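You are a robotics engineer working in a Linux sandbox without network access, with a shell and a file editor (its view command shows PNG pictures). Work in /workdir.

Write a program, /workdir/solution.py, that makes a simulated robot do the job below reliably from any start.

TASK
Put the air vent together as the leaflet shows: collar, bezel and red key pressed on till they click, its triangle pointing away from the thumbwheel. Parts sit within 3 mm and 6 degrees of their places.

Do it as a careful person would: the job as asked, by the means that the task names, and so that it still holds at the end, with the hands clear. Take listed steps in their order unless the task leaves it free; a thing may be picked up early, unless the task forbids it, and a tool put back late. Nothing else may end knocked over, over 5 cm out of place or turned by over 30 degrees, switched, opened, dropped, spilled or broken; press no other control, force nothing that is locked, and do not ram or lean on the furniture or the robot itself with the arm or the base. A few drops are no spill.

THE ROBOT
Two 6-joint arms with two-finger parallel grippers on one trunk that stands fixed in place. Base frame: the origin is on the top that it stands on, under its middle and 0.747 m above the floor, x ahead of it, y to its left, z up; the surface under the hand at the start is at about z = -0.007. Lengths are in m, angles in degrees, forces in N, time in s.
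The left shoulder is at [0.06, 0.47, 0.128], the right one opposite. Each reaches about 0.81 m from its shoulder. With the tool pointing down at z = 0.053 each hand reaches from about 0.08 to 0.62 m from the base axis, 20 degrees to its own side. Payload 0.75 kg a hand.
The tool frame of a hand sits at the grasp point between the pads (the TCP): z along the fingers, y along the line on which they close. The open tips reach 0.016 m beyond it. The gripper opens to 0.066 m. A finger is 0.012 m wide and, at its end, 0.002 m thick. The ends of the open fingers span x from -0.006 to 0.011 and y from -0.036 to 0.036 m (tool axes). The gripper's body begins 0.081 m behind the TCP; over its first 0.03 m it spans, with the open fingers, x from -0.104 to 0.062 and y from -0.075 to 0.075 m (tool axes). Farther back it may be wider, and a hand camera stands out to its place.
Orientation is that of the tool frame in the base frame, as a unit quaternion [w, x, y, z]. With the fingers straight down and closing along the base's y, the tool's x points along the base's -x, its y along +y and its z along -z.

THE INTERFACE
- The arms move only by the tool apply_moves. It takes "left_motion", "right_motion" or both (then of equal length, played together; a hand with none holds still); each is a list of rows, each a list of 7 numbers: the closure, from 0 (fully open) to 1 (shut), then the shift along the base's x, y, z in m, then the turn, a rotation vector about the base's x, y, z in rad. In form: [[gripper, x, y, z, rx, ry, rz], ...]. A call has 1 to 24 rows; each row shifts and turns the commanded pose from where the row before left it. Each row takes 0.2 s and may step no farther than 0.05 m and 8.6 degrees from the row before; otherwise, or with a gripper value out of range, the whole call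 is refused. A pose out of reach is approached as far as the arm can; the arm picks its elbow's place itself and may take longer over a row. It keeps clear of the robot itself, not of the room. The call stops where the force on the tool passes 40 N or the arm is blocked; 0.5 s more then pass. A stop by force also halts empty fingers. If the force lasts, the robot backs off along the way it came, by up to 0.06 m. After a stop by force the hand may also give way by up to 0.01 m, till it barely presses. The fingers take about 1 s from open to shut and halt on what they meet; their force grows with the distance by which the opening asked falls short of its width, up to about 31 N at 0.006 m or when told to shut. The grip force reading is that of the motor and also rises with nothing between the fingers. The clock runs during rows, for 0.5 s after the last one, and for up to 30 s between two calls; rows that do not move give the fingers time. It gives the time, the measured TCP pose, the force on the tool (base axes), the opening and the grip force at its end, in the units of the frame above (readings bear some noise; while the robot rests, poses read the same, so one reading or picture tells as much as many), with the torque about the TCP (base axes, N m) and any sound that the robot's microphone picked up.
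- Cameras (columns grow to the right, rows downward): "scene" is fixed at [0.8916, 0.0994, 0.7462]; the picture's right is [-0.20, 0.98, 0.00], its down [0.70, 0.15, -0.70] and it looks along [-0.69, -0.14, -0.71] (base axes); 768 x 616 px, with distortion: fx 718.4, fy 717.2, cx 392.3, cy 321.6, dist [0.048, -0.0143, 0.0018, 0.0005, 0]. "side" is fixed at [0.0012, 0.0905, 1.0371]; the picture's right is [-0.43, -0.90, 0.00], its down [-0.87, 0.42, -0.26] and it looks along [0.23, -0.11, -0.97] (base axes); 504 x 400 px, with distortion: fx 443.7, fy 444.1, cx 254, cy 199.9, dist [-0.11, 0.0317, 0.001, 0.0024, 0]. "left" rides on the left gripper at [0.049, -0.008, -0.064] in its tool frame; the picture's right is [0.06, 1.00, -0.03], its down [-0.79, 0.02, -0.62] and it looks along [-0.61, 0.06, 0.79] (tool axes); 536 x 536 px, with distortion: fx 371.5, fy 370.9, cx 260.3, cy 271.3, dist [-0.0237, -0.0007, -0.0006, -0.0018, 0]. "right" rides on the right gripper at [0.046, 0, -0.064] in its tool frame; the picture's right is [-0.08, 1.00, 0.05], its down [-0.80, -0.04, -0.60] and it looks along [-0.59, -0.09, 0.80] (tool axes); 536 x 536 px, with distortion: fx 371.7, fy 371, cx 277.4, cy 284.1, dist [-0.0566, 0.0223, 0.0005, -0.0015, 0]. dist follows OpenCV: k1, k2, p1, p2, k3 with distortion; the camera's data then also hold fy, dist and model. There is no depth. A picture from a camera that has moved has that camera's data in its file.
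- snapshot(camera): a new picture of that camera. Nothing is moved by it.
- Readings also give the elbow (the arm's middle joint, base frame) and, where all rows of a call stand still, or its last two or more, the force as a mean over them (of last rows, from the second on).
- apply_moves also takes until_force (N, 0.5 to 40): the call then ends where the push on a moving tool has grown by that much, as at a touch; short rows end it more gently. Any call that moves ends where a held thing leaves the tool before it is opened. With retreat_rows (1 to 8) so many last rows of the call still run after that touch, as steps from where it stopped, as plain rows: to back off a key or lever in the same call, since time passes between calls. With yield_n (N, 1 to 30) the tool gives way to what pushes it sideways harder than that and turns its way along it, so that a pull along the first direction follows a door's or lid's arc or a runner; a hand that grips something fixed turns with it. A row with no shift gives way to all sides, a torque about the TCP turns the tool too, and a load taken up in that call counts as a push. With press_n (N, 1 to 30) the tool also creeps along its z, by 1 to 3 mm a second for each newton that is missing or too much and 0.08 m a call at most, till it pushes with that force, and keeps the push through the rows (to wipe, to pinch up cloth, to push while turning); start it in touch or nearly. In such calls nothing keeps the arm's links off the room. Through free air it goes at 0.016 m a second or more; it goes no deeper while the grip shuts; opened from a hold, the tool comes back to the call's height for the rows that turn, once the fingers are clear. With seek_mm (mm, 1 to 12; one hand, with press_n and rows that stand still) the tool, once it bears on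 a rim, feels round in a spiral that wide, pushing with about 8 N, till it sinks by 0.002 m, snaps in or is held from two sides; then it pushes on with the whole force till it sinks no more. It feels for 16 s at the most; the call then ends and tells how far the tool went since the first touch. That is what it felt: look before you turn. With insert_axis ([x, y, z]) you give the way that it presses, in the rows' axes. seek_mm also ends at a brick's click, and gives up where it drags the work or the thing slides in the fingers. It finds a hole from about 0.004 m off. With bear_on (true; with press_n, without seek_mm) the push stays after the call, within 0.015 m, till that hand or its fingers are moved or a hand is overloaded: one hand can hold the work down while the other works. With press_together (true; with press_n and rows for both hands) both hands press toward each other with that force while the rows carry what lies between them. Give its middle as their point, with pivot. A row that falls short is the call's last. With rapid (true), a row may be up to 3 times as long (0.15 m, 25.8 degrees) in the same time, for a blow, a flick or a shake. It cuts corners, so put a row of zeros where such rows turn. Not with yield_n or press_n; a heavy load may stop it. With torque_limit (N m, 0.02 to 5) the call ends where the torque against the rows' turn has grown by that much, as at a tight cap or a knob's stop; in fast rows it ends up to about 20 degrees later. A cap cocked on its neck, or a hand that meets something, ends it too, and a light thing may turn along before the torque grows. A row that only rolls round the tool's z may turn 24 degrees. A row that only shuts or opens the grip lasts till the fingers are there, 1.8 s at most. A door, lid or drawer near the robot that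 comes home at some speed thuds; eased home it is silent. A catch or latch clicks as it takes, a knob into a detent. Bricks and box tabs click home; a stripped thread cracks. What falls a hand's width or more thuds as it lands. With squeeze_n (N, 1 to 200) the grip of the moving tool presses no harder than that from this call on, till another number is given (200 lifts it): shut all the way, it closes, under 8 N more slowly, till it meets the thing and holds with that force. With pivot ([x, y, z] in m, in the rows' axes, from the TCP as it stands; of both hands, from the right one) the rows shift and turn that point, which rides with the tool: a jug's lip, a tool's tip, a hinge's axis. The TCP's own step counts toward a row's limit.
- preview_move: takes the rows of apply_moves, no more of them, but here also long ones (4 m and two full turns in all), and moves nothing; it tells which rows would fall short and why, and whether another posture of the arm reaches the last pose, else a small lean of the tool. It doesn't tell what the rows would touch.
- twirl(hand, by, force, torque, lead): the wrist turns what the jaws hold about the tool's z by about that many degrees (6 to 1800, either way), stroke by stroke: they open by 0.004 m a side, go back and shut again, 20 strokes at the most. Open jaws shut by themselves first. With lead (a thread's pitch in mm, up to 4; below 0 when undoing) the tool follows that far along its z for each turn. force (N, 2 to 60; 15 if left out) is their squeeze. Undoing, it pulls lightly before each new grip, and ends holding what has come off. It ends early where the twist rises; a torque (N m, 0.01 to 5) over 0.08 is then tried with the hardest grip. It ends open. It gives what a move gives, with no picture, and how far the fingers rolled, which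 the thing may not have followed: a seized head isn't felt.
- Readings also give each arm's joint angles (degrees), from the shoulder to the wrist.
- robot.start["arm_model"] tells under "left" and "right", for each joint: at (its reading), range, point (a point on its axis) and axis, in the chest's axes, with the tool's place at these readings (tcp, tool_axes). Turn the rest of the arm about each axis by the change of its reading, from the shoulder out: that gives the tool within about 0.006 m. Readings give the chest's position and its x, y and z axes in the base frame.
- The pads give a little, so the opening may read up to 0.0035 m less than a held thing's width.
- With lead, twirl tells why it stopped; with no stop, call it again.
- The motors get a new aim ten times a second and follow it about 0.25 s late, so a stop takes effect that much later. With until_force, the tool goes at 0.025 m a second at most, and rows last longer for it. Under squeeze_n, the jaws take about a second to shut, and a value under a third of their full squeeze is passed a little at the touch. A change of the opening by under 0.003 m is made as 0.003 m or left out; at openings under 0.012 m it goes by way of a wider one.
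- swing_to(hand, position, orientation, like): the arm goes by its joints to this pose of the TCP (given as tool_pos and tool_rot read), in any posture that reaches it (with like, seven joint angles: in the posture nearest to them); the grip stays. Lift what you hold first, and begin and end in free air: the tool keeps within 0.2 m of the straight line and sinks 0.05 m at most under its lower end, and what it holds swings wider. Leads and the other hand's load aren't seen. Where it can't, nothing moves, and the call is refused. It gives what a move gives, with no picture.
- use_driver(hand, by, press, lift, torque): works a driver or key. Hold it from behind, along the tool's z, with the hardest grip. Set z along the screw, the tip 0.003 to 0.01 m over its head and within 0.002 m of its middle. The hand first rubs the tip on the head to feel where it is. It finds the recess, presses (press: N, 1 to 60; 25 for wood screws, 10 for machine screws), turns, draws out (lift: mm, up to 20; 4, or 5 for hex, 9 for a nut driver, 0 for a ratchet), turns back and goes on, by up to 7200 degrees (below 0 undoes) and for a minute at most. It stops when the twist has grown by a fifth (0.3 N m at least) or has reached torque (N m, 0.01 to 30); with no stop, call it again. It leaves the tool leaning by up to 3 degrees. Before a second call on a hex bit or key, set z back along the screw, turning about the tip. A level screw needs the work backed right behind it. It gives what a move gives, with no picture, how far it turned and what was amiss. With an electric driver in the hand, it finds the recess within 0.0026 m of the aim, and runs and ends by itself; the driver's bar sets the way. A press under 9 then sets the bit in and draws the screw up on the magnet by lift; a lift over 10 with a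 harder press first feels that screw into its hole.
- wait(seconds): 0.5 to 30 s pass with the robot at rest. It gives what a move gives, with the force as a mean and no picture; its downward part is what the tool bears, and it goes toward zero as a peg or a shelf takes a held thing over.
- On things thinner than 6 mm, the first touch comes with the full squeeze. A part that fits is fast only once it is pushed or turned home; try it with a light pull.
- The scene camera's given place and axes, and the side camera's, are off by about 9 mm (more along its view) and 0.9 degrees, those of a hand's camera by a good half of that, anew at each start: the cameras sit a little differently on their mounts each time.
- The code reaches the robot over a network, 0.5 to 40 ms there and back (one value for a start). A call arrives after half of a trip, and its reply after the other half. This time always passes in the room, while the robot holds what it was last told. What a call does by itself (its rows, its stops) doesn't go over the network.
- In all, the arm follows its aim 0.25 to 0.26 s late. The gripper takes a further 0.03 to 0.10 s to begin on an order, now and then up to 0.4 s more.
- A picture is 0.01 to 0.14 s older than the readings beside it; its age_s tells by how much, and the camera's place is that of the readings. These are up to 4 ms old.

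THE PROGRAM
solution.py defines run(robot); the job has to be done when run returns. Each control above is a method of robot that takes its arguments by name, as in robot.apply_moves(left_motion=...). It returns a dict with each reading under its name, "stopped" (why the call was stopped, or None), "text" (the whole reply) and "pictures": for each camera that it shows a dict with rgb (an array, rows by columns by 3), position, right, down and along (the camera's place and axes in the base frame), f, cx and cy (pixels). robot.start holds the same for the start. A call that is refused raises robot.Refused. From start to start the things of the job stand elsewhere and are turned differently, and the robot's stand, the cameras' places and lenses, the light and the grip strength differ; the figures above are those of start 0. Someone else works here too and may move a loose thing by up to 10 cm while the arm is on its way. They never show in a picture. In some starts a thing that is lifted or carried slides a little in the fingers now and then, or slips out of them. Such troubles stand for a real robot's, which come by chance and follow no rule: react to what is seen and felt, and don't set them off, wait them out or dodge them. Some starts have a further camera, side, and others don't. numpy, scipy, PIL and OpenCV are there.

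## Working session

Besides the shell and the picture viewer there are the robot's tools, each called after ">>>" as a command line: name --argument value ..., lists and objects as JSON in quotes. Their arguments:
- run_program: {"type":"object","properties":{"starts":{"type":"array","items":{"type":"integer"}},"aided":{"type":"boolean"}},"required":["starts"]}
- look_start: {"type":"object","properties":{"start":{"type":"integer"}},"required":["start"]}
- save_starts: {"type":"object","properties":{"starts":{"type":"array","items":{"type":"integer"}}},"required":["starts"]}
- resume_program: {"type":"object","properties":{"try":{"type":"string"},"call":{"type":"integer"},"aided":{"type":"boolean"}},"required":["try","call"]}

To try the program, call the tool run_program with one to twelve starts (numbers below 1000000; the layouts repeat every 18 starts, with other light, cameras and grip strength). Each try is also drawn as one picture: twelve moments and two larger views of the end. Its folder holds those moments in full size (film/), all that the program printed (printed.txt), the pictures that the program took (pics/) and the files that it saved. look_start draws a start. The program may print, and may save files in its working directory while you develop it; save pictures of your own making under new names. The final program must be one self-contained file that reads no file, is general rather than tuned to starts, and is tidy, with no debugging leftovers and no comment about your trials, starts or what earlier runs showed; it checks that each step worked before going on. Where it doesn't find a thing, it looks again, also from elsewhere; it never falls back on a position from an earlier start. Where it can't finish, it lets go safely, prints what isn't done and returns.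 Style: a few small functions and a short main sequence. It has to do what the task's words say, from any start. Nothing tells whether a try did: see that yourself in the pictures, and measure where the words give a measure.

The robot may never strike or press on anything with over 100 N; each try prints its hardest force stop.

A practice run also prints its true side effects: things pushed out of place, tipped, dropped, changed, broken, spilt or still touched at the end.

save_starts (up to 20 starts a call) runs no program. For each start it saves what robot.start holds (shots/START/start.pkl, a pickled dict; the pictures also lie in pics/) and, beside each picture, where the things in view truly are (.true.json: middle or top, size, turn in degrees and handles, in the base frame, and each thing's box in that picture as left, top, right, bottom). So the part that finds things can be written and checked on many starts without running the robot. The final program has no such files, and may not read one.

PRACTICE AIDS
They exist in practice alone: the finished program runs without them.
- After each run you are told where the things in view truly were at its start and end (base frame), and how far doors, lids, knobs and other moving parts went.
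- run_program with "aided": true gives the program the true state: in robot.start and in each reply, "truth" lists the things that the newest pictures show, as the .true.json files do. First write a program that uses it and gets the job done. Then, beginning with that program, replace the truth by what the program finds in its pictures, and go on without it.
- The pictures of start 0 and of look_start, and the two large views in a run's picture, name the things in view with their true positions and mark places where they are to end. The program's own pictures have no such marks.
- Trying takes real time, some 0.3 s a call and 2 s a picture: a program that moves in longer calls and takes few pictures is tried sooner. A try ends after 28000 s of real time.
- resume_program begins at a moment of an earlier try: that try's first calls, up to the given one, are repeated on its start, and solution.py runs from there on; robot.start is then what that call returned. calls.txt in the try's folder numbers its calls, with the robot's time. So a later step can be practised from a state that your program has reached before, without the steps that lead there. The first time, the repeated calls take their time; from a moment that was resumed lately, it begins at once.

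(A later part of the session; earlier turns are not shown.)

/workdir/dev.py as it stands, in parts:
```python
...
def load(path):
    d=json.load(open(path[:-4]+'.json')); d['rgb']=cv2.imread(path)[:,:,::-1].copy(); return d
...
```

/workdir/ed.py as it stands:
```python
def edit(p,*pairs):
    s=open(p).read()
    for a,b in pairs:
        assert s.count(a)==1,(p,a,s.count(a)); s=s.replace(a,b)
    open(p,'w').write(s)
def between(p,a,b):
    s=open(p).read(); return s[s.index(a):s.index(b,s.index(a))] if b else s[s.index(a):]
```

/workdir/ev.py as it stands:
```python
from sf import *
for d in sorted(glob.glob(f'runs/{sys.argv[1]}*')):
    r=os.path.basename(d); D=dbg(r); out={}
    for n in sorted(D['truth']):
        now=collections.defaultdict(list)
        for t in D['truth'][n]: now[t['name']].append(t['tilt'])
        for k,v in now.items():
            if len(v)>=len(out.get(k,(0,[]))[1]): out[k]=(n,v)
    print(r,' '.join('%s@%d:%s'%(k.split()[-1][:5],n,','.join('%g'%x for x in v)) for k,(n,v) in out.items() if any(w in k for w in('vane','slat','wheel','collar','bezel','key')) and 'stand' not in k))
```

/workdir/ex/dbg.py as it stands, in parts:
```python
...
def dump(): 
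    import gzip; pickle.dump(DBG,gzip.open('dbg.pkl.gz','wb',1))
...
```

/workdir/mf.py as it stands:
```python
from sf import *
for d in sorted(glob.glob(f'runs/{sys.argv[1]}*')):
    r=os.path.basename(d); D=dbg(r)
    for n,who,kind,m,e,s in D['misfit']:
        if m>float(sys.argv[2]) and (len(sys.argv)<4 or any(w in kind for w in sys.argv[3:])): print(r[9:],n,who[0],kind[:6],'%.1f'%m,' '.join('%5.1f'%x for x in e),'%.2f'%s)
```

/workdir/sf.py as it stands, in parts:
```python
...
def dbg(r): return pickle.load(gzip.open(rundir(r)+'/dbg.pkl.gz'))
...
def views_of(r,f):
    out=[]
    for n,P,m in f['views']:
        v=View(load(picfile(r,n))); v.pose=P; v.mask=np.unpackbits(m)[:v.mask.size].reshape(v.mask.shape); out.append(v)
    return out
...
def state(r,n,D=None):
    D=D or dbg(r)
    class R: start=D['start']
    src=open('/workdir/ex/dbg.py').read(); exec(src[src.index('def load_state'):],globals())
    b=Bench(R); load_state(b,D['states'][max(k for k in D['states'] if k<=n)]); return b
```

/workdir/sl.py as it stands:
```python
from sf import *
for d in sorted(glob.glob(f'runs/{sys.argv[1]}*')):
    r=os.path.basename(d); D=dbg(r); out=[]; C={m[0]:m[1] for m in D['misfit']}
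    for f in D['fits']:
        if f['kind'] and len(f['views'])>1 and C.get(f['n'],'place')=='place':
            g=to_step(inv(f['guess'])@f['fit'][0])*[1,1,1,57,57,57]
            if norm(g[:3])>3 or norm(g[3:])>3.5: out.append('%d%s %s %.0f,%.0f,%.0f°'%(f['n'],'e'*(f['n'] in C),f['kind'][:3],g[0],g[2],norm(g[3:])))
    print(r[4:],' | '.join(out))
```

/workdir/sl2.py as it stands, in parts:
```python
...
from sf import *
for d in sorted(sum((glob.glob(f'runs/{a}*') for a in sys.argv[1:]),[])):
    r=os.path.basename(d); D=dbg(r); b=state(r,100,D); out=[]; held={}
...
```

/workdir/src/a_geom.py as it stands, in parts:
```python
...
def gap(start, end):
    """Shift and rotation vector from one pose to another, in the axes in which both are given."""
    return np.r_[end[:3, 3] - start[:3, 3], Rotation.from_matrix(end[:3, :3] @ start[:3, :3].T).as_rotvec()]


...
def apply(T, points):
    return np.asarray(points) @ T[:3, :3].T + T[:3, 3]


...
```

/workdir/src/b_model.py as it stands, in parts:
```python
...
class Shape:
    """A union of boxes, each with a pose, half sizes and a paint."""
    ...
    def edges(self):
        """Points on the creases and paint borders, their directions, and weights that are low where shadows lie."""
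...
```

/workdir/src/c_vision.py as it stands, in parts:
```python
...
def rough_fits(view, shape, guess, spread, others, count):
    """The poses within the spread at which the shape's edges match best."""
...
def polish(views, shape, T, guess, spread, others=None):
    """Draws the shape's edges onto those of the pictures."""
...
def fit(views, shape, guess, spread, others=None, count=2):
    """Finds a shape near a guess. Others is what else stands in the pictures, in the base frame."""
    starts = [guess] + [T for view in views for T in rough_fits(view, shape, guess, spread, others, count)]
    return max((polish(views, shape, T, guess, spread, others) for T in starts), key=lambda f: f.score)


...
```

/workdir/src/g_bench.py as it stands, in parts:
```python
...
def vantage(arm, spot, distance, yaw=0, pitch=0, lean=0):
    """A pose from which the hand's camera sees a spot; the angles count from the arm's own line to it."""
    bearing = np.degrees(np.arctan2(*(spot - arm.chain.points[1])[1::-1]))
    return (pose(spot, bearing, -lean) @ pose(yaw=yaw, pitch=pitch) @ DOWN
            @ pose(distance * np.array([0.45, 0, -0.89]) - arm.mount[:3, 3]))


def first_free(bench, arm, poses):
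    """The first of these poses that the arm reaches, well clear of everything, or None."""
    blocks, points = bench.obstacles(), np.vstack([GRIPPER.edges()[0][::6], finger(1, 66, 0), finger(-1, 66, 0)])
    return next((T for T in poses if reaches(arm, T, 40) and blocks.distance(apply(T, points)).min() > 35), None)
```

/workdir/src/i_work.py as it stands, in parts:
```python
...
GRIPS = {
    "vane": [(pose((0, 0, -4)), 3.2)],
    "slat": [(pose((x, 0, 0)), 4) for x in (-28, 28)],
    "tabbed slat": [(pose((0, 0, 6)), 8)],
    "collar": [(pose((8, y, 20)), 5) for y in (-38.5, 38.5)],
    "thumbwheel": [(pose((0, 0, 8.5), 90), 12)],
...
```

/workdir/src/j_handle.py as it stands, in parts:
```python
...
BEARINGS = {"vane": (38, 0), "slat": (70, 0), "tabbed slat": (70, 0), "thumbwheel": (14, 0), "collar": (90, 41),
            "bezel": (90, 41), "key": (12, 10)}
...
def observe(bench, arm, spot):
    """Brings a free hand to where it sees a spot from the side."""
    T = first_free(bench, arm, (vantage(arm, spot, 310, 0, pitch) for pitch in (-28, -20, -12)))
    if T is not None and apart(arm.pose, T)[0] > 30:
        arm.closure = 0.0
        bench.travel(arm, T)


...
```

>>> run_program --starts '[315,316,317,318,319,320]' --aided true

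```text
start 315: the program ran to its end; ended at 908 s after 876 calls; force stops 0; side effects: none; picture: runs/019_start315/film.png
truly, at the start (base frame, m): short vane middle [0.076, 0.285, 0.017], turned -171.0 degrees; short vane middle [0.081, 0.253, 0.017], turned -171.0 degrees; short vane middle [0.085, 0.222, 0.017], turned -171.0 degrees; short vane middle [0.09, 0.19, 0.017], turned -171.0 degrees; short vane middle [0.095, 0.158, 0.017], turned -171.0 degrees; long slat middle [0.078, -0.262, 0.017], turned 100.0 degrees; tabbed slat middle [0.107, -0.257, 0.02], turned 100.0 degrees; long slat middle [0.167, -0.246, 0.017], turned 100.0 degrees; long slat middle [0.137, -0.251, 0.017], turned 100.0 degrees; thumbwheel middle [0.324, 0.013, 0.012], turned 154.0 degrees; vent collar middle [0.232, 0.225, 0.013], turned -78.0 degrees; vent bezel middle [0.346, -0.27, 0.005], turned -97.0 degrees; hazard key middle [0.318, 0.129, 0.002], turned 151.0 degrees; vent housing middle [0.195, -0.024, 0.022], turned -82.0 degrees; wheel stand middle [0.391, -0.09, 0.011], turned -113.0 degrees; leaflet middle [0.521, 0.025, 0.128], turned -82.0 degrees
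truly, at the end (base frame, m): long slat middle [0.22, -0.003, 0.064], turned 98.0 degrees; tabbed slat middle [0.184, -0.008, 0.067], turned 98.0 degrees; long slat middle [0.202, -0.006, 0.064], turned 98.0 degrees; long slat middle [0.166, -0.011, 0.064], turned 98.0 degrees; thumbwheel middle [0.192, -0.099, 0.067], turned -82.0 degrees; vent collar middle [0.195, -0.023, 0.053], turned -82.0 degrees; vent bezel middle [0.195, -0.023, 0.075], turned -82.0 degrees; hazard key middle [0.227, -0.093, 0.086], turned -82.0 degrees; slat stand middle [0.121, -0.254, 0.009], turned -79.0 degrees; detailing brush middle [0.453, 0.428, 0.007], turned -58.0 degrees; vane stand middle [0.086, 0.22, 0.009], turned 9.0 degrees; cleaner bottle middle [0.586, -0.502, 0.091], turned -37.0 degrees; wheel stand middle [0.391, -0.09, 0.011], turned -113.0 degrees; vent housing middle [0.195, -0.023, 0.022], turned -82.0 degrees
vane 53 L:0.4 p1.3 i0.8
vane 105 L:0.0 p0.4 i0.2
vane 148 L:0.0 p1.4 i0.8
vane 197 L:0.6 p0.9 i0.5
vane 244 L:2.3 p3.8 i0.7
collar 294 L:0.2 p1.7 i0.6 F9 snap
tabbed slat 377 R:0.2 p0.7 i0.4
slat 431 R:0.4 p2.8 i0.4
slat 490 R:0.4 p0.9 i0.4
slat 544 R:1.1 p3.7 i0.2
thumbwheel 603 R:0.4 p6.1 p1.5 i0.7
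bezel 677 R:0.9 p2.0 i1.3 F14 snap
key 756 L:3.1 p1.2 R:0.6 p1.8 i0.5 F15 snap
876 1369

start 316: the program ran to its end; ended at 1092 s after 1084 calls; force stops 0; side effects: none; picture: runs/019_start316/film.png
truly, at the start (base frame, m): short vane middle [0.105, 0.297, 0.011], turned -159.0 degrees; short vane middle [0.115, 0.27, 0.011], turned -159.0 degrees; short vane middle [0.126, 0.242, 0.011], turned -159.0 degrees; short vane middle [0.136, 0.214, 0.011], turned -159.0 degrees; short vane middle [0.147, 0.187, 0.011], turned -159.0 degrees; long slat middle [0.273, -0.257, 0.011], turned 92.0 degrees; tabbed slat middle [0.328, -0.255, 0.013], turned 92.0 degrees; long slat middle [0.245, -0.257, 0.011], turned 92.0 degrees; long slat middle [0.3, -0.256, 0.011], turned 92.0 degrees; thumbwheel middle [0.309, 0.014, 0.007], turned -13.0 degrees; vent collar middle [0.391, 0.314, 0.007], turned -122.0 degrees; vent bezel middle [0.484, -0.363, 0.0], turned 166.0 degrees; hazard key middle [0.284, 0.111, -0.003], turned -64.0 degrees; vent housing middle [0.22, -0.046, 0.015], turned -87.0 degrees; wheel stand middle [0.351, -0.052, 0.004], turned -62.0 degrees; leaflet middle [0.522, -0.05, 0.123], turned -88.0 degrees
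truly, at the end (base frame, m): long slat middle [0.228, -0.03, 0.054], turned -87.0 degrees; tabbed slat middle [0.211, -0.031, 0.057], turned -87.0 degrees; long slat middle [0.244, -0.029, 0.054], turned 93.0 degrees; long slat middle [0.195, -0.032, 0.054], turned 93.0 degrees; thumbwheel middle [0.211, -0.113, 0.057], turned 93.0 degrees; vent collar middle [0.22, -0.046, 0.044], turned -87.0 degrees; vent bezel middle [0.22, -0.046, 0.064], turned -88.0 degrees; hazard key middle [0.243, -0.112, 0.075], turned -87.0 degrees; slat stand middle [0.284, -0.26, 0.004], turned -87.0 degrees; vane stand middle [0.125, 0.243, 0.004], turned 21.0 degrees; vent housing middle [0.22, -0.046, 0.015], turned -87.0 degrees; detailing brush middle [0.546, 0.388, 0.002], turned -34.0 degrees; cleaner bottle middle [0.576, -0.586, 0.097], turned -49.0 degrees; wheel stand middle [0.351, -0.052, 0.004], turned -62.0 degrees
vane 55 L:1.9 p1.1 i0.6
vane 107 L:0.4 p3.2 i1.0
vane 154 L:0.0 p1.2 i0.9
vane 200 L:1.2 p1.2 i0.7
vane 248 L:2.9 p1.1 i0.5
collar 295 L:0.8 p4.9 p7.1 p1.1 i0.5 F10 snap
tabbed slat 443 R:0.0 p2.0 i0.7
slat 496 R:0.5 p1.2 i0.6
slat 547 R:0.0 p11.7 p5.8 p10.6 p17.4 p3.0 R:0.0 p1.1 i0.5
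slat 768 R:0.5 p0.6 i0.5
thumbwheel 823 R:0.1 p0.7 i1.1
bezel 871 R:0.9 p1.6 i0.6 F10 snap
key 960 L:3.5 p0.6 R:1.0 p0.5 i0.3 F12 snap
1084 1623

start 317: the program ran to its end; ended at 993 s after 925 calls; force stops 0; side effects: none; picture: runs/019_start317/film.png
truly, at the start (base frame, m): short vane middle [0.097, 0.238, 0.017], turned 177.0 degrees; short vane middle [0.095, 0.203, 0.017], turned 177.0 degrees; short vane middle [0.093, 0.169, 0.017], turned 177.0 degrees; short vane middle [0.092, 0.135, 0.017], turned 177.0 degrees; short vane middle [0.09, 0.1, 0.017], turned 177.0 degrees; long slat middle [0.251, -0.233, 0.017], turned 84.0 degrees; tabbed slat middle [0.187, -0.226, 0.02], turned 84.0 degrees; long slat middle [0.155, -0.223, 0.017], turned 84.0 degrees; long slat middle [0.219, -0.23, 0.017], turned 84.0 degrees; thumbwheel middle [0.391, 0.019, 0.012], turned -15.0 degrees; vent collar middle [0.351, 0.382, 0.013], turned -150.0 degrees; vent bezel middle [0.427, -0.25, 0.004], turned -99.0 degrees; hazard key middle [0.386, 0.188, 0.0], turned -146.0 degrees; vent housing middle [0.265, -0.006, 0.021], turned -79.0 degrees; wheel stand middle [0.444, -0.043, 0.009], turned -49.0 degrees; slat stand middle [0.203, -0.228, 0.009], turned -96.0 degrees
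truly, at the end (base frame, m): short vane middle [0.256, 0.04, 0.034], turned -169.0 degrees; short vane middle [0.261, 0.012, 0.034], turned -169.0 degrees; short vane middle [0.266, -0.016, 0.034], turned -169.0 degrees; short vane middle [0.271, -0.043, 0.034], turned -169.0 degrees; long slat middle [0.232, 0.006, 0.067], turned 101.0 degrees; tabbed slat middle [0.251, 0.009, 0.07], turned 101.0 degrees; long slat middle [0.289, 0.017, 0.067], turned -79.0 degrees; long slat middle [0.27, 0.013, 0.067], turned 101.0 degrees; thumbwheel middle [0.264, -0.086, 0.07], turned -79.0 degrees; vent collar middle [0.264, -0.006, 0.055], turned -79.0 degrees; vent bezel middle [0.264, -0.006, 0.079], turned -79.0 degrees; hazard key middle [0.302, -0.078, 0.091], turned -80.0 degrees; slat stand middle [0.202, -0.228, 0.009], turned -97.0 degrees; vane stand middle [0.093, 0.171, 0.009], turned -5.0 degrees; vent housing middle [0.264, -0.006, 0.021], turned -79.0 degrees
vane 55 R:1.5 p1.4 i0.7
vane 99 L:0.0 p1.2 i1.1
vane 145 L:0.0 p2.1 i0.9
vane 189 L:0.0 p2.9 i0.9
vane 233 L:0.0 p6.0 p4.5 p5.9 p1.5 i0.9
collar 355 L:0.7 p0.8 i0.5 F8 snap
tabbed slat 427 R:0.8 p2.3 i0.7
slat 481 R:0.3 p2.2 i1.0
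slat 532 R:0.4 p1.6 i0.7
slat 588 R:0.9 p1.0 i0.9
thumbwheel 640 R:1.0 p1.2 i0.7
bezel 691 R:0.9 p2.7 i0.6 F10 snap
the key is not where it was; looking again
key 773 L:2.9 p0.1 R:0.3 !818 R:2.5 p0.7 i0.8 F13 snap
925 1452

start 318: the program ran to its end; ended at 1052 s after 971 calls; force stops 0; side effects: none; picture: runs/019_start318/film.png
truly, at the start (base frame, m): short vane middle [0.224, 0.294, 0.011], turned -164.0 degrees; short vane middle [0.232, 0.265, 0.011], turned -164.0 degrees; short vane middle [0.24, 0.237, 0.011], turned -164.0 degrees; short vane middle [0.248, 0.208, 0.011], turned -164.0 degrees; short vane middle [0.256, 0.18, 0.011], turned -164.0 degrees; long slat middle [0.247, -0.247, 0.011], turned 123.0 degrees; tabbed slat middle [0.2, -0.277, 0.014], turned 123.0 degrees; long slat middle [0.177, -0.293, 0.011], turned 123.0 degrees; long slat middle [0.224, -0.262, 0.011], turned 123.0 degrees; thumbwheel middle [0.372, 0.082, 0.007], turned 132.0 degrees; vent collar middle [0.396, 0.252, 0.008], turned 113.0 degrees; vent bezel middle [0.415, -0.375, 0.0], turned 170.0 degrees; hazard key middle [0.119, 0.286, -0.003], turned -16.0 degrees; vane stand middle [0.24, 0.237, 0.004], turned 16.0 degrees; cleaner bottle middle [0.697, -0.477, 0.091], turned -91.0 degrees; slat stand middle [0.212, -0.27, 0.004], turned -57.0 degrees
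truly, at the end (base frame, m): short vane middle [0.278, -0.06, 0.026], turned 7.0 degrees; short vane middle [0.276, -0.036, 0.026], turned 7.0 degrees; short vane middle [0.273, -0.012, 0.026], turned 7.0 degrees; short vane middle [0.27, 0.012, 0.026], turned 7.0 degrees; long slat middle [0.248, -0.016, 0.054], turned 97.0 degrees; tabbed slat middle [0.265, -0.014, 0.057], turned 97.0 degrees; long slat middle [0.297, -0.01, 0.054], turned -83.0 degrees; long slat middle [0.281, -0.012, 0.054], turned 97.0 degrees; thumbwheel middle [0.27, -0.096, 0.057], turned 97.0 degrees; vent collar middle [0.275, -0.028, 0.044], turned -83.0 degrees; vent bezel middle [0.275, -0.028, 0.065], turned -83.0 degrees; hazard key middle [0.304, -0.092, 0.075], turned -82.0 degrees; slat stand middle [0.212, -0.27, 0.004], turned -57.0 degrees; vane stand middle [0.24, 0.238, 0.004], turned 15.0 degrees; wheel stand middle [0.422, -0.12, 0.004], turned -31.0 degrees; vent housing middle [0.275, -0.028, 0.015], turned -83.0 degrees
vane 55 L:2.3 p1.6 i0.6
vane 103 L:0.6 p1.3 i0.7
vane 155 L:0.0 p1.3 i0.7
vane 202 L:0.0 p1.1 i0.6
vane 250 L:0.0 p1.0 i0.6
collar 297 L:1.3 p1.2 i0.6 F7 snap
tabbed slat 382 R:0.0 p0.7 i0.4
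slat 439 R:0.5 p4.2 p1.3 i0.4
slat 521 R:0.4 p2.3 i0.3
slat 574 R:0.9 p2.0 i0.5
thumbwheel 629 L:2.0 p1.0 R:0.0 p6.0 p9.6 p2.2 i0.9
bezel 770 R:0.9 p3.4 i1.1 F12 snap
key 852 L:5.1 p0.4 R:0.5 p0.6 i0.3 F15 snap
971 1497

start 319: the program ran to its end; ended at 839 s after 787 calls; force stops 0; side effects: none; picture: runs/019_start319/film.png
truly, at the start (base frame, m): short vane middle [0.151, 0.236, 0.015], turned 127.0 degrees; short vane middle [0.124, 0.216, 0.015], turned 127.0 degrees; short vane middle [0.097, 0.195, 0.015], turned 127.0 degrees; short vane middle [0.07, 0.175, 0.015], turned 127.0 degrees; short vane middle [0.043, 0.154, 0.015], turned 127.0 degrees; long slat middle [0.187, -0.254, 0.015], turned 96.0 degrees; tabbed slat middle [0.25, -0.248, 0.018], turned 96.0 degrees; long slat middle [0.155, -0.257, 0.015], turned 96.0 degrees; long slat middle [0.218, -0.251, 0.015], turned 96.0 degrees; thumbwheel middle [0.384, 0.111, 0.01], turned 175.0 degrees; vent collar middle [0.386, 0.261, 0.011], turned -12.0 degrees; vent bezel middle [0.49, -0.348, 0.002], turned 158.0 degrees; hazard key middle [0.326, 0.033, -0.001], turned 179.0 degrees; vent housing middle [0.228, -0.004, 0.019], turned -88.0 degrees; wheel stand middle [0.368, -0.09, 0.01], turned 96.0 degrees; leaflet middle [0.554, -0.029, 0.124], turned -84.0 degrees
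truly, at the end (base frame, m): short vane middle [0.23, -0.041, 0.032], turned -178.0 degrees; long slat middle [0.255, 0.015, 0.064], turned 92.0 degrees; tabbed slat middle [0.218, 0.013, 0.068], turned 92.0 degrees; long slat middle [0.236, 0.014, 0.064], turned -87.0 degrees; long slat middle [0.199, 0.012, 0.064], turned 92.0 degrees; thumbwheel middle [0.216, -0.083, 0.068], turned 92.0 degrees; vent collar middle [0.228, -0.004, 0.052], turned -88.0 degrees; vent bezel middle [0.228, -0.004, 0.076], turned -88.0 degrees; hazard key middle [0.254, -0.08, 0.088], turned -88.0 degrees; slat stand middle [0.203, -0.252, 0.007], turned -84.0 degrees; vane stand middle [0.097, 0.196, 0.007], turned -53.0 degrees; detailing brush middle [0.515, 0.477, 0.001], turned -23.0 degrees; wheel stand middle [0.368, -0.09, 0.01], turned 96.0 degrees; vent housing middle [0.228, -0.004, 0.019], turned -88.0 degrees; cleaner bottle middle [0.62, -0.516, 0.099], turned -37.0 degrees
vane 55 L:0.1 p1.4 i0.7
vane 100 L:0.0 p1.4 i0.9
vane 142 L:0.0 p1.3 i1.1
vane 192 L:0.0 p1.0 i0.8
vane 236 L:0.0 p1.2 i0.7
collar 286 L:0.8 p1.8 i0.5 F11 snap
tabbed slat 360 R:0.8 p1.4 i0.6
slat 415 R:0.3 p3.2 i0.7
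slat 467 R:1.0 p3.0 i0.7
slat 528 R:0.3 p1.8 i0.6
thumbwheel 578 R:2.0 p1.2 i0.8
bezel 629 R:0.9 p1.4 i0.1 F13 snap
key 709 R:3.4 p1.1 i0.5 F9 snap
787 1256

start 320: the program ran to its end; ended at 847 s after 792 calls; force stops 0; side effects: none; picture: runs/019_start320/film.png
truly, at the start (base frame, m): short vane middle [0.191, 0.267, 0.02], turned -155.0 degrees; short vane middle [0.204, 0.24, 0.02], turned -155.0 degrees; short vane middle [0.216, 0.213, 0.02], turned -155.0 degrees; short vane middle [0.229, 0.185, 0.02], turned -155.0 degrees; short vane middle [0.242, 0.158, 0.02], turned -155.0 degrees; long slat middle [0.141, -0.263, 0.02], turned 70.0 degrees; tabbed slat middle [0.167, -0.272, 0.023], turned -110.0 degrees; long slat middle [0.114, -0.253, 0.02], turned 70.0 degrees; long slat middle [0.194, -0.282, 0.02], turned -110.0 degrees; thumbwheel middle [0.108, -0.031, 0.016], turned 174.0 degrees; vent collar middle [0.397, 0.205, 0.017], turned -87.0 degrees; vent bezel middle [0.389, -0.29, 0.009], turned -9.0 degrees; hazard key middle [0.393, 0.078, 0.006], turned -1.0 degrees; vent housing middle [0.258, 0.002, 0.024], turned -87.0 degrees; wheel stand middle [0.422, -0.076, 0.013], turned -132.0 degrees; vane stand middle [0.216, 0.213, 0.013], turned 25.0 degrees
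truly, at the end (base frame, m): short vane middle [0.258, -0.03, 0.035], turned 3.0 degrees; short vane middle [0.257, -0.006, 0.035], turned 3.0 degrees; short vane middle [0.255, 0.018, 0.035], turned 3.0 degrees; short vane middle [0.254, 0.043, 0.035], turned 3.0 degrees; short vane middle [0.253, 0.067, 0.035], turned 4.0 degrees; long slat middle [0.264, 0.018, 0.065], turned -87.0 degrees; tabbed slat middle [0.248, 0.017, 0.067], turned 93.0 degrees; long slat middle [0.281, 0.02, 0.065], turned -87.0 degrees; long slat middle [0.231, 0.016, 0.065], turned -87.0 degrees; thumbwheel middle [0.248, -0.067, 0.067], turned -86.0 degrees; vent collar middle [0.257, 0.002, 0.054], turned -87.0 degrees; vent bezel middle [0.257, 0.002, 0.075], turned -87.0 degrees; hazard key middle [0.281, -0.065, 0.085], turned -87.0 degrees; slat stand middle [0.155, -0.268, 0.013], turned -109.0 degrees; vane stand middle [0.216, 0.213, 0.013], turned 25.0 degrees; detailing brush middle [0.53, 0.488, 0.01], turned -33.0 degrees
vane 55 L:0.2 p1.2 i0.7
vane 103 L:0.0 p1.0 i0.6
vane 151 L:0.0 p1.5 i0.7
vane 195 L:0.0 p2.3 i0.5
vane 246 L:0.0 p0.7 i0.6
collar 290 L:0.0 p1.9 i0.4 F10 snap
tabbed slat 379 R:1.6 p1.3 i0.5
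slat 432 R:1.1 p1.1 i0.4
slat 483 R:1.3 p2.6 i0.4
slat 537 R:1.6 p1.3 i0.7
thumbwheel 597 R:1.5 p1.0 i0.7
bezel 646 R:0.9 p1.2 i0.5 F14 snap
key 726 R:4.2 snap
792 1272
```

```bash
cd /workdir; cp -r src old/src_019; python3 ev.py 019; python3 mf.py 019 3.95; python3 mf.py 018 3.95 vane slat wheel; python3 sl.py 019 | cut -c1-150 | head -30
```

```text
019_start315 vane@862:0,0,0,0,0 slat@876:0,0,0 slat@876:0 thumb@876:0 colla@876:0 bezel@876:0 key@876:0
019_start316 vane@1070:0,0,0,0,0 slat@1084:0,0,0 slat@1084:0 thumb@1084:0 colla@1084:0 bezel@1084:0 key@1084:0
019_start317 vane@910:0,0,0,0,0 slat@925:0,0,0 slat@925:0 thumb@925:0 colla@925:0 bezel@925:0 key@925:0
019_start318 vane@958:0,0,0,0,0 slat@971:0,0,0 slat@971:0 thumb@971:0 colla@971:0 bezel@971:0 key@971:0
019_start319 vane@774:0,0,0,0,0 slat@787:0,0,0 slat@787:0 thumb@787:0 colla@787:0 bezel@787:0 key@787:0
019_start320 vane@792:0,0,0,0,0 slat@792:0,0,0 slat@792:0 thumb@792:0 colla@792:0 bezel@792:0 key@792:0
315 645 p thumbw 6.1   0.9   0.1   6.1  -1.0  -0.0  -0.1 0.53
316 344 p collar 4.9   0.6  -1.4   3.2   1.9  -0.2  -0.5 0.67
316 378 p collar 7.1   1.6   1.0   6.8   0.2  -0.1   0.3 0.65
316 587 p slat 11.7   0.7  -0.3  -8.7  -0.0  12.1  -0.1 0.69
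316 617 p slat 5.8   1.6  -0.5   3.9  -1.1  -1.6  -0.4 0.66
316 648 p slat 10.6   1.5  -0.8  -8.0  -0.3  10.8  -0.3 0.67
316 679 p slat 17.4   0.3  -0.6   8.6  -0.1  -7.2  -0.2 0.70
317 271 p vane 6.0   1.6  -0.9   4.6  -0.3  -2.0   0.3 0.68
317 298 p vane 4.5   1.7  -1.5   4.4  -1.2  -0.1   0.7 0.68
317 323 p vane 5.9   1.6  -0.8   4.5  -0.2  -2.1   0.2 0.69
318 484 p slat 4.2   0.3  -0.6   2.7   0.5   1.2   0.3 0.86
318 715 p thumbw 6.0   1.6   0.5   5.9   0.4   0.4  -0.4 0.51
318 736 p thumbw 9.6   1.9   2.1   8.3   0.0   5.3  -0.1 0.54
310 93 p vane 6.0   0.4   1.3   4.7   0.6   2.0   1.0 0.60
310 121 p vane 4.0   1.3   1.0   3.6  -0.0  -0.7  -0.3 0.62
312 314 p vane 4.0   1.2  -0.8   3.8   0.7  -0.2   0.1 0.73
312 535 p slat 4.1   0.5   0.5   2.9   0.5   1.0   0.2 0.82
start315 400 tab -0,-5,1° | 420e tab -0,-3,0° | 629 thu 0,0,4° | 798e key -0,-1,4°
start316 515 sla -1,-3,4° | 587e sla 1,-9,12° | 595 sla -1,3,6° | 625 sla 0,5,6° | 648e sla 0,-9,11° | 656 sla -1,4,6° | 679e sla -0,7,7° | 688 sla 1,
start317 
start318 354e col -0,-6,1° | 656 thu 0,-1,5° | 743 thu 0,-0,4°
start319 602 thu 0,0,4°
start320 173 van -0,-3,1° | 667 bez -0,-3,1°
```

```bash
cd /workdir && python3 hl.py 019_start316 563 588 | cut -c1-130; python3 hl.py 019_start317 249 272 vane | cut -c1-130
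```

```text
563 l -182.4 -44.5 207.9 | rows 9 | F 11 2 5 w66.0  
566 fit slat -13.8   9.2 103.0   0.9  -7.8   0.0 0.66 moved  -0.2   0.1   0.9   1.1   0.1   0.2 #127 
567 r -38.4   8.8  91.8 |   0.4   0.0  -1.0  -0.1  -0.2   0.1 | F -2 1 5 w2.1  
568 r -38.5   8.2  86.6 |   0.3  -0.3  -1.2   0.1   0.0   0.1 | F -8 3 3 w2.1  
569 r -38.0   9.4  82.3 |   0.8   1.2  -0.6   0.2  -0.1   0.0 | F 9 -3 1 w2.1  
570 r -39.5   8.0  80.8 |  -0.7  -0.2  -1.5  -0.1   0.2  -0.1 | F -14 4 1 w2.1  
571 r -38.7   8.4  76.9 |   0.5   0.3   0.6   0.0  -0.2   0.0 | F -2 1 4 w2.1  
572 r -38.1   8.1  71.5 |   0.9  -0.0  -0.2   0.0  -0.1  -0.0 | F -3 1 3 w2.1  
573 r -38.7   8.2  68.4 |   0.1   0.0   1.2  -0.0  -0.0  -0.1 | F -3 1 5 w2.1  
574 r -44.0   6.2  66.6 |  -1.0  -2.0   0.3  -0.3   0.1   0.2 | F 11 -2 1 w2.1  
575 r -44.0   6.2  66.6 |  -1.0  -2.0  -0.0  -0.4   0.2   0.2 | F 9 -4 -3 w2.1  
576 r -44.0   6.2  66.6 |  -1.0  -2.0  -0.0  -0.4   0.2   0.2 | F 11 -3 -3 w2.1  
577 r -43.5   6.6  61.9 |  -0.4  -0.6  -4.3  -0.5  -0.1  -0.3 | F -18 8 -1 w2.1  
578 r -43.1   5.7  62.5 |  -1.0  -2.4  -1.7  -0.4   0.1   0.1 | F -16 7 -3 w2.1  
579 r -43.1   5.8  62.4 |  -1.1  -2.3  -0.1  -0.3   0.2   0.1 | F 4 -1 -1 w2.1  
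580 r -43.1   5.8  62.4 |  -1.1  -2.3  -0.0  -0.3   0.2   0.1 | F 4 -1 -1 w2.1  
581 r -42.9   7.8  60.2 |  -1.3  -0.3   3.0  -0.1   0.5   0.0 | F -9 2 11 w2.1  
582 r -42.6   7.6  57.6 |  -1.0  -0.6   0.5  -0.2   0.1   0.1 | F 3 -2 3 w2.1  
583 r -41.3   7.8  57.6 |  -1.1  -0.3  -0.0   0.1  -0.1   0.1 | F -15 5 -1 w2.1  
584 r -41.1   7.9  57.6 | rows 1 | F 5 -1 -1 w2.1  
587 fit slat -15.0   8.0  50.0  -0.0  12.1  -0.1 0.69 moved   0.7  -0.1  -9.4  -0.3  12.1  -0.1 #130 misfit 11.7
588 r -41.5   7.8  60.7 |  -0.4  -0.2  -1.9  -0.1  -0.2  -0.5 | F 1 -1 -6 w2.1  
249 r  73.7 -81.1 180.5 | rows 13 | F -0 2 5 w66.0  
250 true ([-77.0, -1.0, 67.0], -71, 0) ([-48.0, 1.0, 31.0], 90, 0) ([-20.0, 2.0, 31.0], 90, 0) ([8.0, 1.0, 31.0], 90, 0) ([36.0, 2
252 fit vane -74.8  -2.4  72.0   1.1  -1.1 109.0 0.64 moved  -0.1  -0.8   0.0   1.4   0.1  -0.5 #65 
253 l -74.4  -1.0  60.9 |  -0.0  -0.8  -2.2  -0.0   0.5  -0.2 | F 3 -0 5 w2.7  
254 l -74.4   1.7  58.8 |  -0.4   0.7   0.3   0.0  -0.0   0.2 | F 6 1 3 w2.7  
255 l -74.3   0.8  52.3 |  -0.1  -0.6  -1.1  -0.2  -0.0   0.1 | F 3 0 4 w2.7  
256 l -74.3   2.3  47.6 |  -0.1   1.1  -0.3  -0.2  -0.0   0.1 | F 3 1 5 w2.7  
257 l -75.1   1.8  42.1 |  -1.1   0.8  -0.3  -0.0  -0.2  -0.1 | F 3 1 4 w2.7  
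258 l -75.2   1.6  41.5 |  -1.2   0.7  -0.6  -0.0   0.1  -0.1 | F -13 -3 -2 w2.7  
259 l -73.5   0.1  41.3 |   0.5  -0.8  -0.3  -0.0  -0.2  -0.1 | F 2 1 0 w2.7  
260 l -73.5   0.1  41.3 |   0.5  -0.8   0.0  -0.0  -0.2  -0.1 | F 5 1 0 w2.7  
261 l -74.3   1.3  41.4 |  -0.3   0.3   0.1   0.3  -0.1  -0.1 | F -2 -0 -3 w2.7  
262 l -74.7   3.0  41.6 |  -0.6   1.7   0.3   0.4   0.2   0.0 | F -12 -3 -0 w2.7  
263 l -74.2   2.3  41.6 |  -0.2   1.0  -0.1   0.4  -0.1   0.0 | F -0 -0 0 w2.7  
264 l -74.8   2.2  40.9 |  -1.0   0.8  -0.7   0.1   0.1  -0.1 | F -12 -3 -1 w2.7  
265 l -73.9   2.4  40.2 |  -0.2   0.9  -0.8   0.1   0.2   0.2 | F -13 -4 -1 w2.7  
266 l -73.2   2.0  35.9 |   0.6  -0.2   0.3   0.0   0.1  -0.1 | F 2 -0 5 w2.7  
267 l -72.8   2.1  34.9 |   0.8   0.2   3.9   0.3  -0.0   0.4 | F 7 1 14 w2.7  
268 l -72.9   2.1  34.8 | rows 1 | F 8 2 5 w2.7  
269 true ([-75.0, 1.0, 35.0], -89, 0) ([-48.0, 1.0, 31.0], 90, 0) ([-20.0, 2.0, 31.0], 90, 0) ([8.0, 1.0, 31.0], 90, 0) ([36.0, 2.
271 fit vane -73.0   1.6  39.7   1.4  -1.8  89.8 0.68 moved   0.2   0.4   0.5   1.8  -0.1  -0.1 #68 misfit 6.0
272 l -74.2   1.6  35.8 |  -1.3  -0.5  -4.0  -0.1   0.6   0.1 | F -1 -0 -7 w2.7  
```

```bash
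cd /workdir && python3 hl.py 019_start316 548 690 "long slat" | grep -E "true|fit" | cut -c1-200; CROP=1 Z=2 C=3 python3 sf.py 019_start316 130
```

```text
550 true ([214.0, 42.0, 11.0], 0, 0) ([214.0, 14.0, 11.0], 0, 0) ([-14.0, -27.0, 54.0], 1, 0)
550 fit slat stand 212.9  57.0  -5.8   0.4  -0.0  -1.4 0.78 moved   0.5  -0.8  -0.1  -0.2  -0.0   0.2 #124 
564 true ([-13.0, 9.0, 98.0], 1, 8) ([214.0, 14.0, 11.0], 0, 0) ([-14.0, -27.0, 54.0], 1, 0)
566 fit slat -13.8   9.2 103.0   0.9  -7.8   0.0 0.66 moved  -0.2   0.1   0.9   1.1   0.1   0.2 #127 
585 true ([-15.0, 7.0, 55.0], 1, 1) ([214.0, 14.0, 11.0], 0, 0) ([-14.0, -27.0, 54.0], 2, 0)
587 fit slat -15.0   8.0  50.0  -0.0  12.1  -0.1 0.69 moved   0.7  -0.1  -9.4  -0.3  12.1  -0.1 #130 misfit 11.7
593 true ([-15.0, 7.0, 106.0], 1, 20) ([214.0, 14.0, 11.0], 0, 0) ([-14.0, -26.0, 54.0], 1, 0)
595 true ([-15.0, 8.0, 106.0], 1, 20) ([214.0, 14.0, 11.0], 0, 0) ([-14.0, -26.0, 54.0], 1, 0)
595 fit slat -14.9   9.0 104.4   2.4 -13.0   0.8 0.61 moved  -1.8   0.8   2.6   2.2  -5.4   1.1 #133 
615 true ([-13.0, 7.0, 62.0], 1, 7) ([214.0, 14.0, 11.0], 0, 0) ([-14.0, -27.0, 54.0], 1, 0)
617 fit slat -14.0   7.8  62.6  -1.1  -1.6  -0.4 0.66 moved  -0.5  -0.4   1.6  -1.4  -1.2  -0.4 #136 misfit 5.8
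623 true ([-12.0, 8.0, 107.0], 1, 12) ([214.0, 14.0, 11.0], 0, 0) ([-14.0, -27.0, 54.0], 1, 0)
625 fit slat -13.5   9.0 112.0   0.3 -12.6  -0.2 0.74 moved  -0.6   0.0   5.0  -0.1  -5.5   0.2 #139 
646 true ([-14.0, 6.0, 55.0], 1, 2) ([214.0, 14.0, 11.0], 0, 0) ([-14.0, -27.0, 54.0], 1, 0)
648 fit slat -14.2   7.5  50.7  -0.3  10.8  -0.3 0.67 moved   0.4  -0.3  -8.8  -0.5  10.9  -0.3 #142 misfit 10.6
654 true ([-14.0, 9.0, 110.0], 1, 18) ([214.0, 14.0, 11.0], 0, 0) ([-14.0, -27.0, 54.0], 1, 0)
656 true ([-15.0, 9.0, 110.0], 1, 18) ([214.0, 14.0, 11.0], 0, 0) ([-14.0, -27.0, 54.0], 1, 0)
656 fit slat -14.8   9.5 110.7   1.1 -13.2   0.0 0.60 moved  -1.7   0.4   4.0   0.5  -6.1   0.5 #145 
677 true ([-15.0, 6.0, 60.0], 1, 5) ([214.0, 14.0, 11.0], 0, 0) ([-14.0, -27.0, 54.0], 1, 0)
679 fit slat -15.4   7.7  67.3  -0.1  -7.2  -0.2 0.70 moved  -0.1   0.0   7.1  -0.2  -7.2  -0.1 #148 misfit 17.4
685 true ([218.0, 40.0, 49.0], 0, 6) ([214.0, 14.0, 11.0], 0, 0) ([-13.0, -27.0, 54.0], 1, 0)
685 fit slat stand 213.4  56.2  -5.7   0.5  -0.0  -1.2 0.78 moved   0.5  -0.8   0.1   0.1  -0.0   0.2 #149 
688 fit slat 217.4  41.1  53.0  -0.3  -4.8  -2.3 0.60 moved   1.4  -0.7  -5.1  -0.4   3.5  -0.6 #152 
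```

View /workdir/v/f.png

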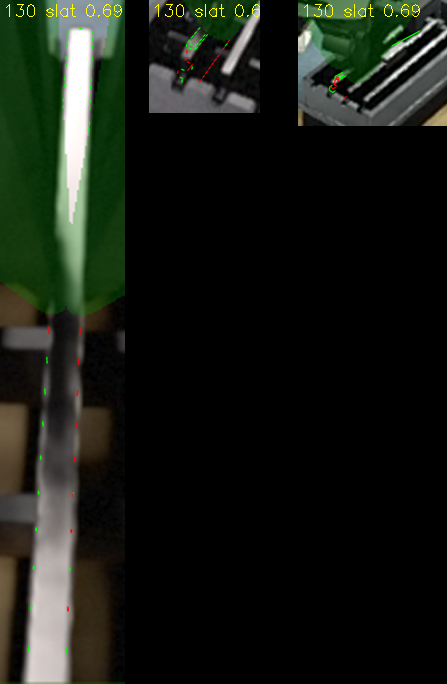

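```bash
cd /workdir && cat > t_pri.py <<'E'
from sf import *
out=[]
for d in sorted(sum((glob.glob(f'runs/{a}*') for a in sys.argv[2:]),[])):
    r=os.path.basename(d); D=dbg(r)
    for i,f in enumerate(D['fits']):
        if f['kind'] in GRIPS:
            V=views_of(r,f); S=Shape(f['shape']); O=Shape(f['others']) if f['others'] else None; g,sp=f['guess'],f['spread']
            starts=[g]+[T for v in V for T in rough_fits(v,S,g,sp,O,2)]
            C=[polish(V,S,T,g,sp,O) for T in starts]
            tr=[t for n in range(f['n']-2,f['n']+1) for t in D['truth'].get(n,[]) if f['kind'].split()[-1] in t['name'] and 'stand' not in t['name'] and ('tabbed' in t['name'])==('tabbed' in f['kind'])]
            P=S.edges()[0]; mid=(P.min(0)+P.max(0))/2
            out.append(dict(r=r,i=i,n=f['n'],kind=f['kind'],nv=len(V),C=[tuple(c) for c in C],g=g,sp=sp,tr=tr,mid=mid))
pickle.dump(out,open(sys.argv[1],'wb'))
E
(python3 t_pri.py /tmp/p1.pkl 017 > /tmp/a.txt 2>&1 & python3 t_pri.py /tmp/p2.pkl 018 019 > /tmp/b.txt 2>&1; wait); cat /tmp/a.txt /tmp/b.txt
cat > t_pri2.py <<'E'
from sf import *
A=pickle.load(open('/tmp/p1.pkl','rb'))+pickle.load(open('/tmp/p2.pkl','rb')); print(len(A))
for a in A:
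    C=a['C']; best=max(C,key=lambda c:c[1]); pts=np.array([(x,y,0) for x in(-1,1) for y in(-1,1)])*[*BEARINGS[a['kind']],0]
    dist=norm(apply(best[0],pts)-apply(C[0][0],pts),axis=1).max()
    if dist>3 and a['nv']>1 and a['tr'] and best[1]-C[0][1]<0.12:
        d2=lambda c: gap(a['g'],c[0])@inv(a['sp'])@gap(a['g'],c[0])
        t=min(a['tr'],key=lambda t:norm(1000*np.array(t['centre'])-a['g'][:3,3]))
        e=lambda c:'s%.2f n%d d%.0f z%+.0f t%.0f'%(c[1],c[2],d2(c),apply(c[0],a['mid'])[2]-1000*t['centre'][2],np.degrees(np.arccos(c[0][2,2])))
        print(a['r'][1:3],a['r'][9:],a['n'],a['kind'][:5],'| guess',e(C[0]),'| best',e(best),'| true t',t['tilt'])
E
python3 t_pri2.py
```

```text
1197
17 300 805 bezel | guess s0.44 n679 d1 z-9 t1 | best s0.53 n677 d15 z-7 t2 | true t 13
17 300 812 bezel | guess s0.47 n492 d0 z-8 t6 | best s0.54 n419 d28 z+2 t10 | true t 20
17 300 832 bezel | guess s0.49 n633 d12 z+1 t4 | best s0.57 n648 d21 z-1 t5 | true t 5
17 300 869 bezel | guess s0.47 n651 d3 z-8 t2 | best s0.47 n660 d2 z-8 t2 | true t 12
17 300 877 bezel | guess s0.48 n665 d1 z-7 t7 | best s0.50 n650 d26 z-0 t2 | true t 4
17 300 955 bezel | guess s0.40 n869 d1 z+39 t9 | best s0.50 n659 d4 z+30 t7 | true t 61
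17 301 317 colla | guess s0.43 n879 d1 z+1 t6 | best s0.49 n908 d47 z-1 t6 | true t 7
17 302 750 key | guess s0.84 n95 d0 z+1 t1 | best s0.86 n96 d4 z-0 t10 | true t 0
17 303 542 slat | guess s0.72 n265 d1 z-1 t1 | best s0.72 n234 d2 z-2 t1 | true t 0
17 303 580 slat | guess s0.67 n129 d0 z-1 t6 | best s0.71 n103 d1 z+1 t8 | true t 8
17 304 818 bezel | guess s0.41 n903 d2 z-10 t2 | best s0.48 n928 d14 z-8 t3 | true t 14
17 304 826 bezel | guess s0.43 n963 d0 z-8 t6 | best s0.46 n856 d36 z-0 t10 | true t 17
17 308 664 thumb | guess s0.46 n132 d1 z-0 t2 | best s0.50 n102 d4 z-4 t2 | true t 2
17 308 671 thumb | guess s0.50 n147 d1 z-1 t1 | best s0.57 n137 d3 z-3 t0 | true t 0
17 309 602 thumb | guess s0.48 n102 d0 z-2 t0 | best s0.52 n76 d12 z-6 t4 | true t 8
17 310 585 slat | guess s0.59 n230 d0 z-4 t8 | best s0.59 n222 d0 z-2 t6 | true t 5
17 310 692 thumb | guess s0.16 n392 d1 z+4 t4 | best s0.24 n246 d13 z-15 t3 | true t 57
18 300 128 vane | guess s0.56 n167 d0 z+1 t1 | best s0.57 n163 d11 z-0 t3 | true t 0
18 303 535 slat | guess s0.91 n302 d1 z-2 t2 | best s0.94 n290 d3 z-4 t1 | true t 0
18 310 93 vane | guess s0.59 n129 d0 z+1 t1 | best s0.60 n131 d0 z+2 t2 | true t 2
18 313 621 thumb | guess s0.42 n89 d0 z+2 t1 | best s0.48 n52 d8 z-2 t6 | true t 3
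18 314 626 thumb | guess s0.47 n154 d0 z+1 t0 | best s0.55 n93 d11 z-4 t9 | true t 3
19 316 587 slat | guess s0.64 n152 d0 z+1 t1 | best s0.69 n124 d7 z-8 t12 | true t 1
19 316 648 slat | guess s0.65 n156 d0 z-1 t2 | best s0.67 n132 d6 z-8 t11 | true t 2
19 316 679 slat | guess s0.65 n168 d1 z-4 t1 | best s0.70 n147 d4 z+4 t7 | true t 5
19 316 688 slat | guess s0.58 n113 d1 z+4 t8 | best s0.60 n123 d3 z+1 t5 | true t 6
```

```bash
cd /workdir && cat > t_pri2.py <<'E'
from sf import *
A=pickle.load(open('/tmp/p1.pkl','rb'))+pickle.load(open('/tmp/p2.pkl','rb'))
A=[a for a in A if a['nv']>1 and a['tr'] and a['r']!='017_start300']
for p,w in itertools.product((0,.3,.5,.7,1),(0,.005,.01,.02)):
    E=collections.defaultdict(list)
    for a in A:
        d2=lambda c: gap(a['g'],c[0])@inv(a['sp'])@gap(a['g'],c[0])
        c=max(a['C'],key=lambda c:c[1]*c[2]**p*np.exp(-w*d2(c)*150/max(c[2],150)))
        t=min(a['tr'],key=lambda t:norm(1000*np.array(t['centre'])-a['g'][:3,3]))
        if norm(1000*np.array(t['centre'])-a['g'][:3,3])>30: continue
        e=abs(apply(c[0],a['mid'])[2]-1000*t['centre'][2])+(a['kind']!='thumbwheel')*abs(np.arccos(c[0][2,2].clip(-1,1))-np.radians(t['tilt']))*BEARINGS[a['kind']][0]*(.5 if a['kind'] in('bezel','collar') else 1)
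        E[a['kind']].append(e)
    print(p,w,' '.join('%s %.2f/%d'%(k[:3],np.mean(v),(np.array(v)>4).sum()) for k,v in E.items()))
E
python3 t_pri2.py
```

```text
0 0 van 1.31/1 col 1.00/0 tab 1.50/1 sla 2.23/21 thu 1.06/2 bez 1.34/3 key 1.63/1
0 0.005 van 1.30/1 col 1.00/0 tab 1.49/1 sla 2.14/20 thu 1.05/2 bez 1.34/3 key 1.65/1
0 0.01 van 1.31/2 col 1.00/0 tab 1.50/1 sla 2.08/20 thu 0.98/1 bez 1.48/3 key 1.64/1
0 0.02 van 1.30/2 col 1.00/0 tab 1.50/1 sla 2.06/20 thu 0.94/0 bez 1.48/3 key 1.61/1
0.3 0 van 1.30/1 col 1.00/0 tab 1.49/1 sla 2.26/21 thu 1.02/1 bez 1.34/3 key 1.67/1
0.3 0.005 van 1.30/1 col 1.00/0 tab 1.49/0 sla 2.17/20 thu 0.89/0 bez 1.48/3 key 1.66/1
0.3 0.01 van 1.30/0 col 1.00/0 tab 1.48/0 sla 2.06/19 thu 0.89/0 bez 1.48/3 key 1.65/1
0.3 0.02 van 1.31/2 col 1.00/0 tab 1.48/0 sla 2.07/19 thu 0.88/0 bez 1.48/3 key 1.63/1
0.5 0 van 1.29/0 col 0.99/0 tab 1.49/0 sla 2.21/21 thu 0.92/0 bez 1.34/3 key 1.68/1
0.5 0.005 van 1.29/0 col 0.99/0 tab 1.48/0 sla 2.21/21 thu 0.89/0 bez 1.48/3 key 1.68/1
0.5 0.01 van 1.29/0 col 0.99/0 tab 1.48/0 sla 2.20/20 thu 0.85/0 bez 1.48/3 key 1.66/1
0.5 0.02 van 1.29/1 col 0.99/0 tab 1.48/0 sla 2.08/19 thu 0.83/0 bez 1.48/3 key 1.66/1
0.7 0 van 1.29/0 col 0.99/0 tab 1.50/0 sla 2.22/20 thu 0.90/0 bez 1.48/3 key 1.70/1
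0.7 0.005 van 1.30/1 col 0.99/0 tab 1.49/0 sla 2.22/20 thu 0.83/0 bez 1.48/3 key 1.71/1
0.7 0.01 van 1.30/1 col 0.99/0 tab 1.48/0 sla 2.21/20 thu 0.77/0 bez 1.48/3 key 1.69/1
0.7 0.02 van 1.29/1 col 0.99/0 tab 1.48/0 sla 2.09/19 thu 0.80/0 bez 1.48/3 key 1.66/1
1 0 van 1.30/1 col 0.99/0 tab 1.52/0 sla 2.23/22 thu 1.11/3 bez 1.48/3 key 1.70/1
1 0.005 van 1.29/1 col 0.99/0 tab 1.52/0 sla 2.23/22 thu 0.95/1 bez 1.48/3 key 1.70/1
1 0.01 van 1.29/1 col 0.99/0 tab 1.50/0 sla 2.21/21 thu 0.87/1 bez 1.48/3 key 1.69/1
1 0.02 van 1.29/1 col 0.99/0 tab 1.50/0 sla 2.21/21 thu 0.78/0 bez 1.48/3 key 1.66/1
```

```bash
cd /workdir && python3 - <<'E'
from ed import *
edit('src/c_vision.py',("for T in starts), key=lambda f: f.score)","for T in starts), key=lambda f: f.score * f.count ** 0.5)"))
edit('src/j_handle.py',
('''    """Brings a free hand to where it sees a spot from the side."""
    T = first_free(bench, arm, (vantage(arm, spot, 310, 0, pitch) for pitch in (-28, -20, -12)))
''','''    """Brings a free hand to where it sees a spot aslant, so that neither vanes nor slats are seen end on."""
    T = first_free(bench, arm, (vantage(arm, spot, 310, -yaw * arm.chain.senses[0], pitch)
                                for pitch in (-28, -20, -12) for yaw in (30, 20, 10, 0)))
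'''))
E
cat > t3.py <<'E'
from sf import *
for d in sorted(glob.glob('runs/01[789]*')):
    r=os.path.basename(d); b=state(r,100); o=[]
    for arm in b.arms:
        for p in ((-69,0,60),(-17,0,95),(73,22,90)):
            spot=apply(b.housing.pose,p)
            for pitch,yaw in itertools.product((-28,-20,-12),(30,20,10,0)):
                T=first_free(b,arm,[vantage(arm,spot,310,-yaw*arm.chain.senses[0],pitch)])
                if T is not None: break
            c=apply(inv(b.housing.pose),(T@arm.mount)[:3,3])-p
            o.append('%s%d/%d:%.0f'%(arm.side[0],pitch,yaw,np.degrees(np.arctan(abs(c[1]/c[0])))))
    print(r[9:],*o)
E
python3 t3.py | head -18
```

```text
300 l-28/30:48 l-28/30:47 l-28/30:46 r-28/20:50 r-28/30:62 r-28/30:71
301 l-28/30:50 l-28/30:48 l-28/20:37 r-28/20:40 r-28/30:52 r-28/30:59
302 l-28/30:53 l-28/30:51 l-28/20:40 r-28/20:43 r-28/30:55 r-28/30:63
303 l-28/30:36 l-28/10:15 l-28/10:17 r-28/30:57 r-28/30:60 r-28/30:70
304 l-28/30:54 l-28/30:52 l-28/30:50 r-28/30:61 r-28/30:64 r-28/30:73
305 l-28/30:54 l-28/20:42 l-28/20:41 r-28/30:55 r-28/30:58 r-28/30:67
306 l-28/30:61 l-28/30:58 l-28/30:56 r-28/20:44 r-28/30:56 r-28/30:64
307 l-28/30:26 l-28/30:27 l-28/10:10 r-28/20:43 r-28/30:55 r-28/30:63
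308 l-28/30:58 l-28/20:46 l-28/10:34 r-28/30:49 r-28/30:51 r-28/30:58
309 l-28/30:46 l-28/30:45 l-28/20:35 r-28/20:49 r-28/30:62 r-28/30:70
310 l-28/30:49 l-28/20:37 l-28/10:27 r-28/20:36 r-28/30:48 r-28/30:55
311 l-28/30:58 l-28/30:55 l-28/10:33 r-28/20:38 r-28/30:50 r-28/30:57
300 l-28/30:48 l-28/30:47 l-28/30:46 r-28/20:50 r-28/30:62 r-28/30:71
303 l-28/30:36 l-28/10:15 l-28/10:17 r-28/30:58 r-28/30:61 r-28/30:70
310 l-28/30:50 l-28/20:38 l-28/10:27 r-28/20:36 r-28/30:48 r-28/30:55
312 l-28/30:59 l-28/20:46 l-28/20:45 r-28/30:55 r-28/30:58 r-28/30:66
313 l-28/30:42 l-28/30:41 l-28/30:41 r-28/10:38 r-28/20:50 r-28/30:68
314 l-28/30:47 l-28/30:45 l-28/20:35 r-28/20:46 r-28/30:59 r-28/30:67
```

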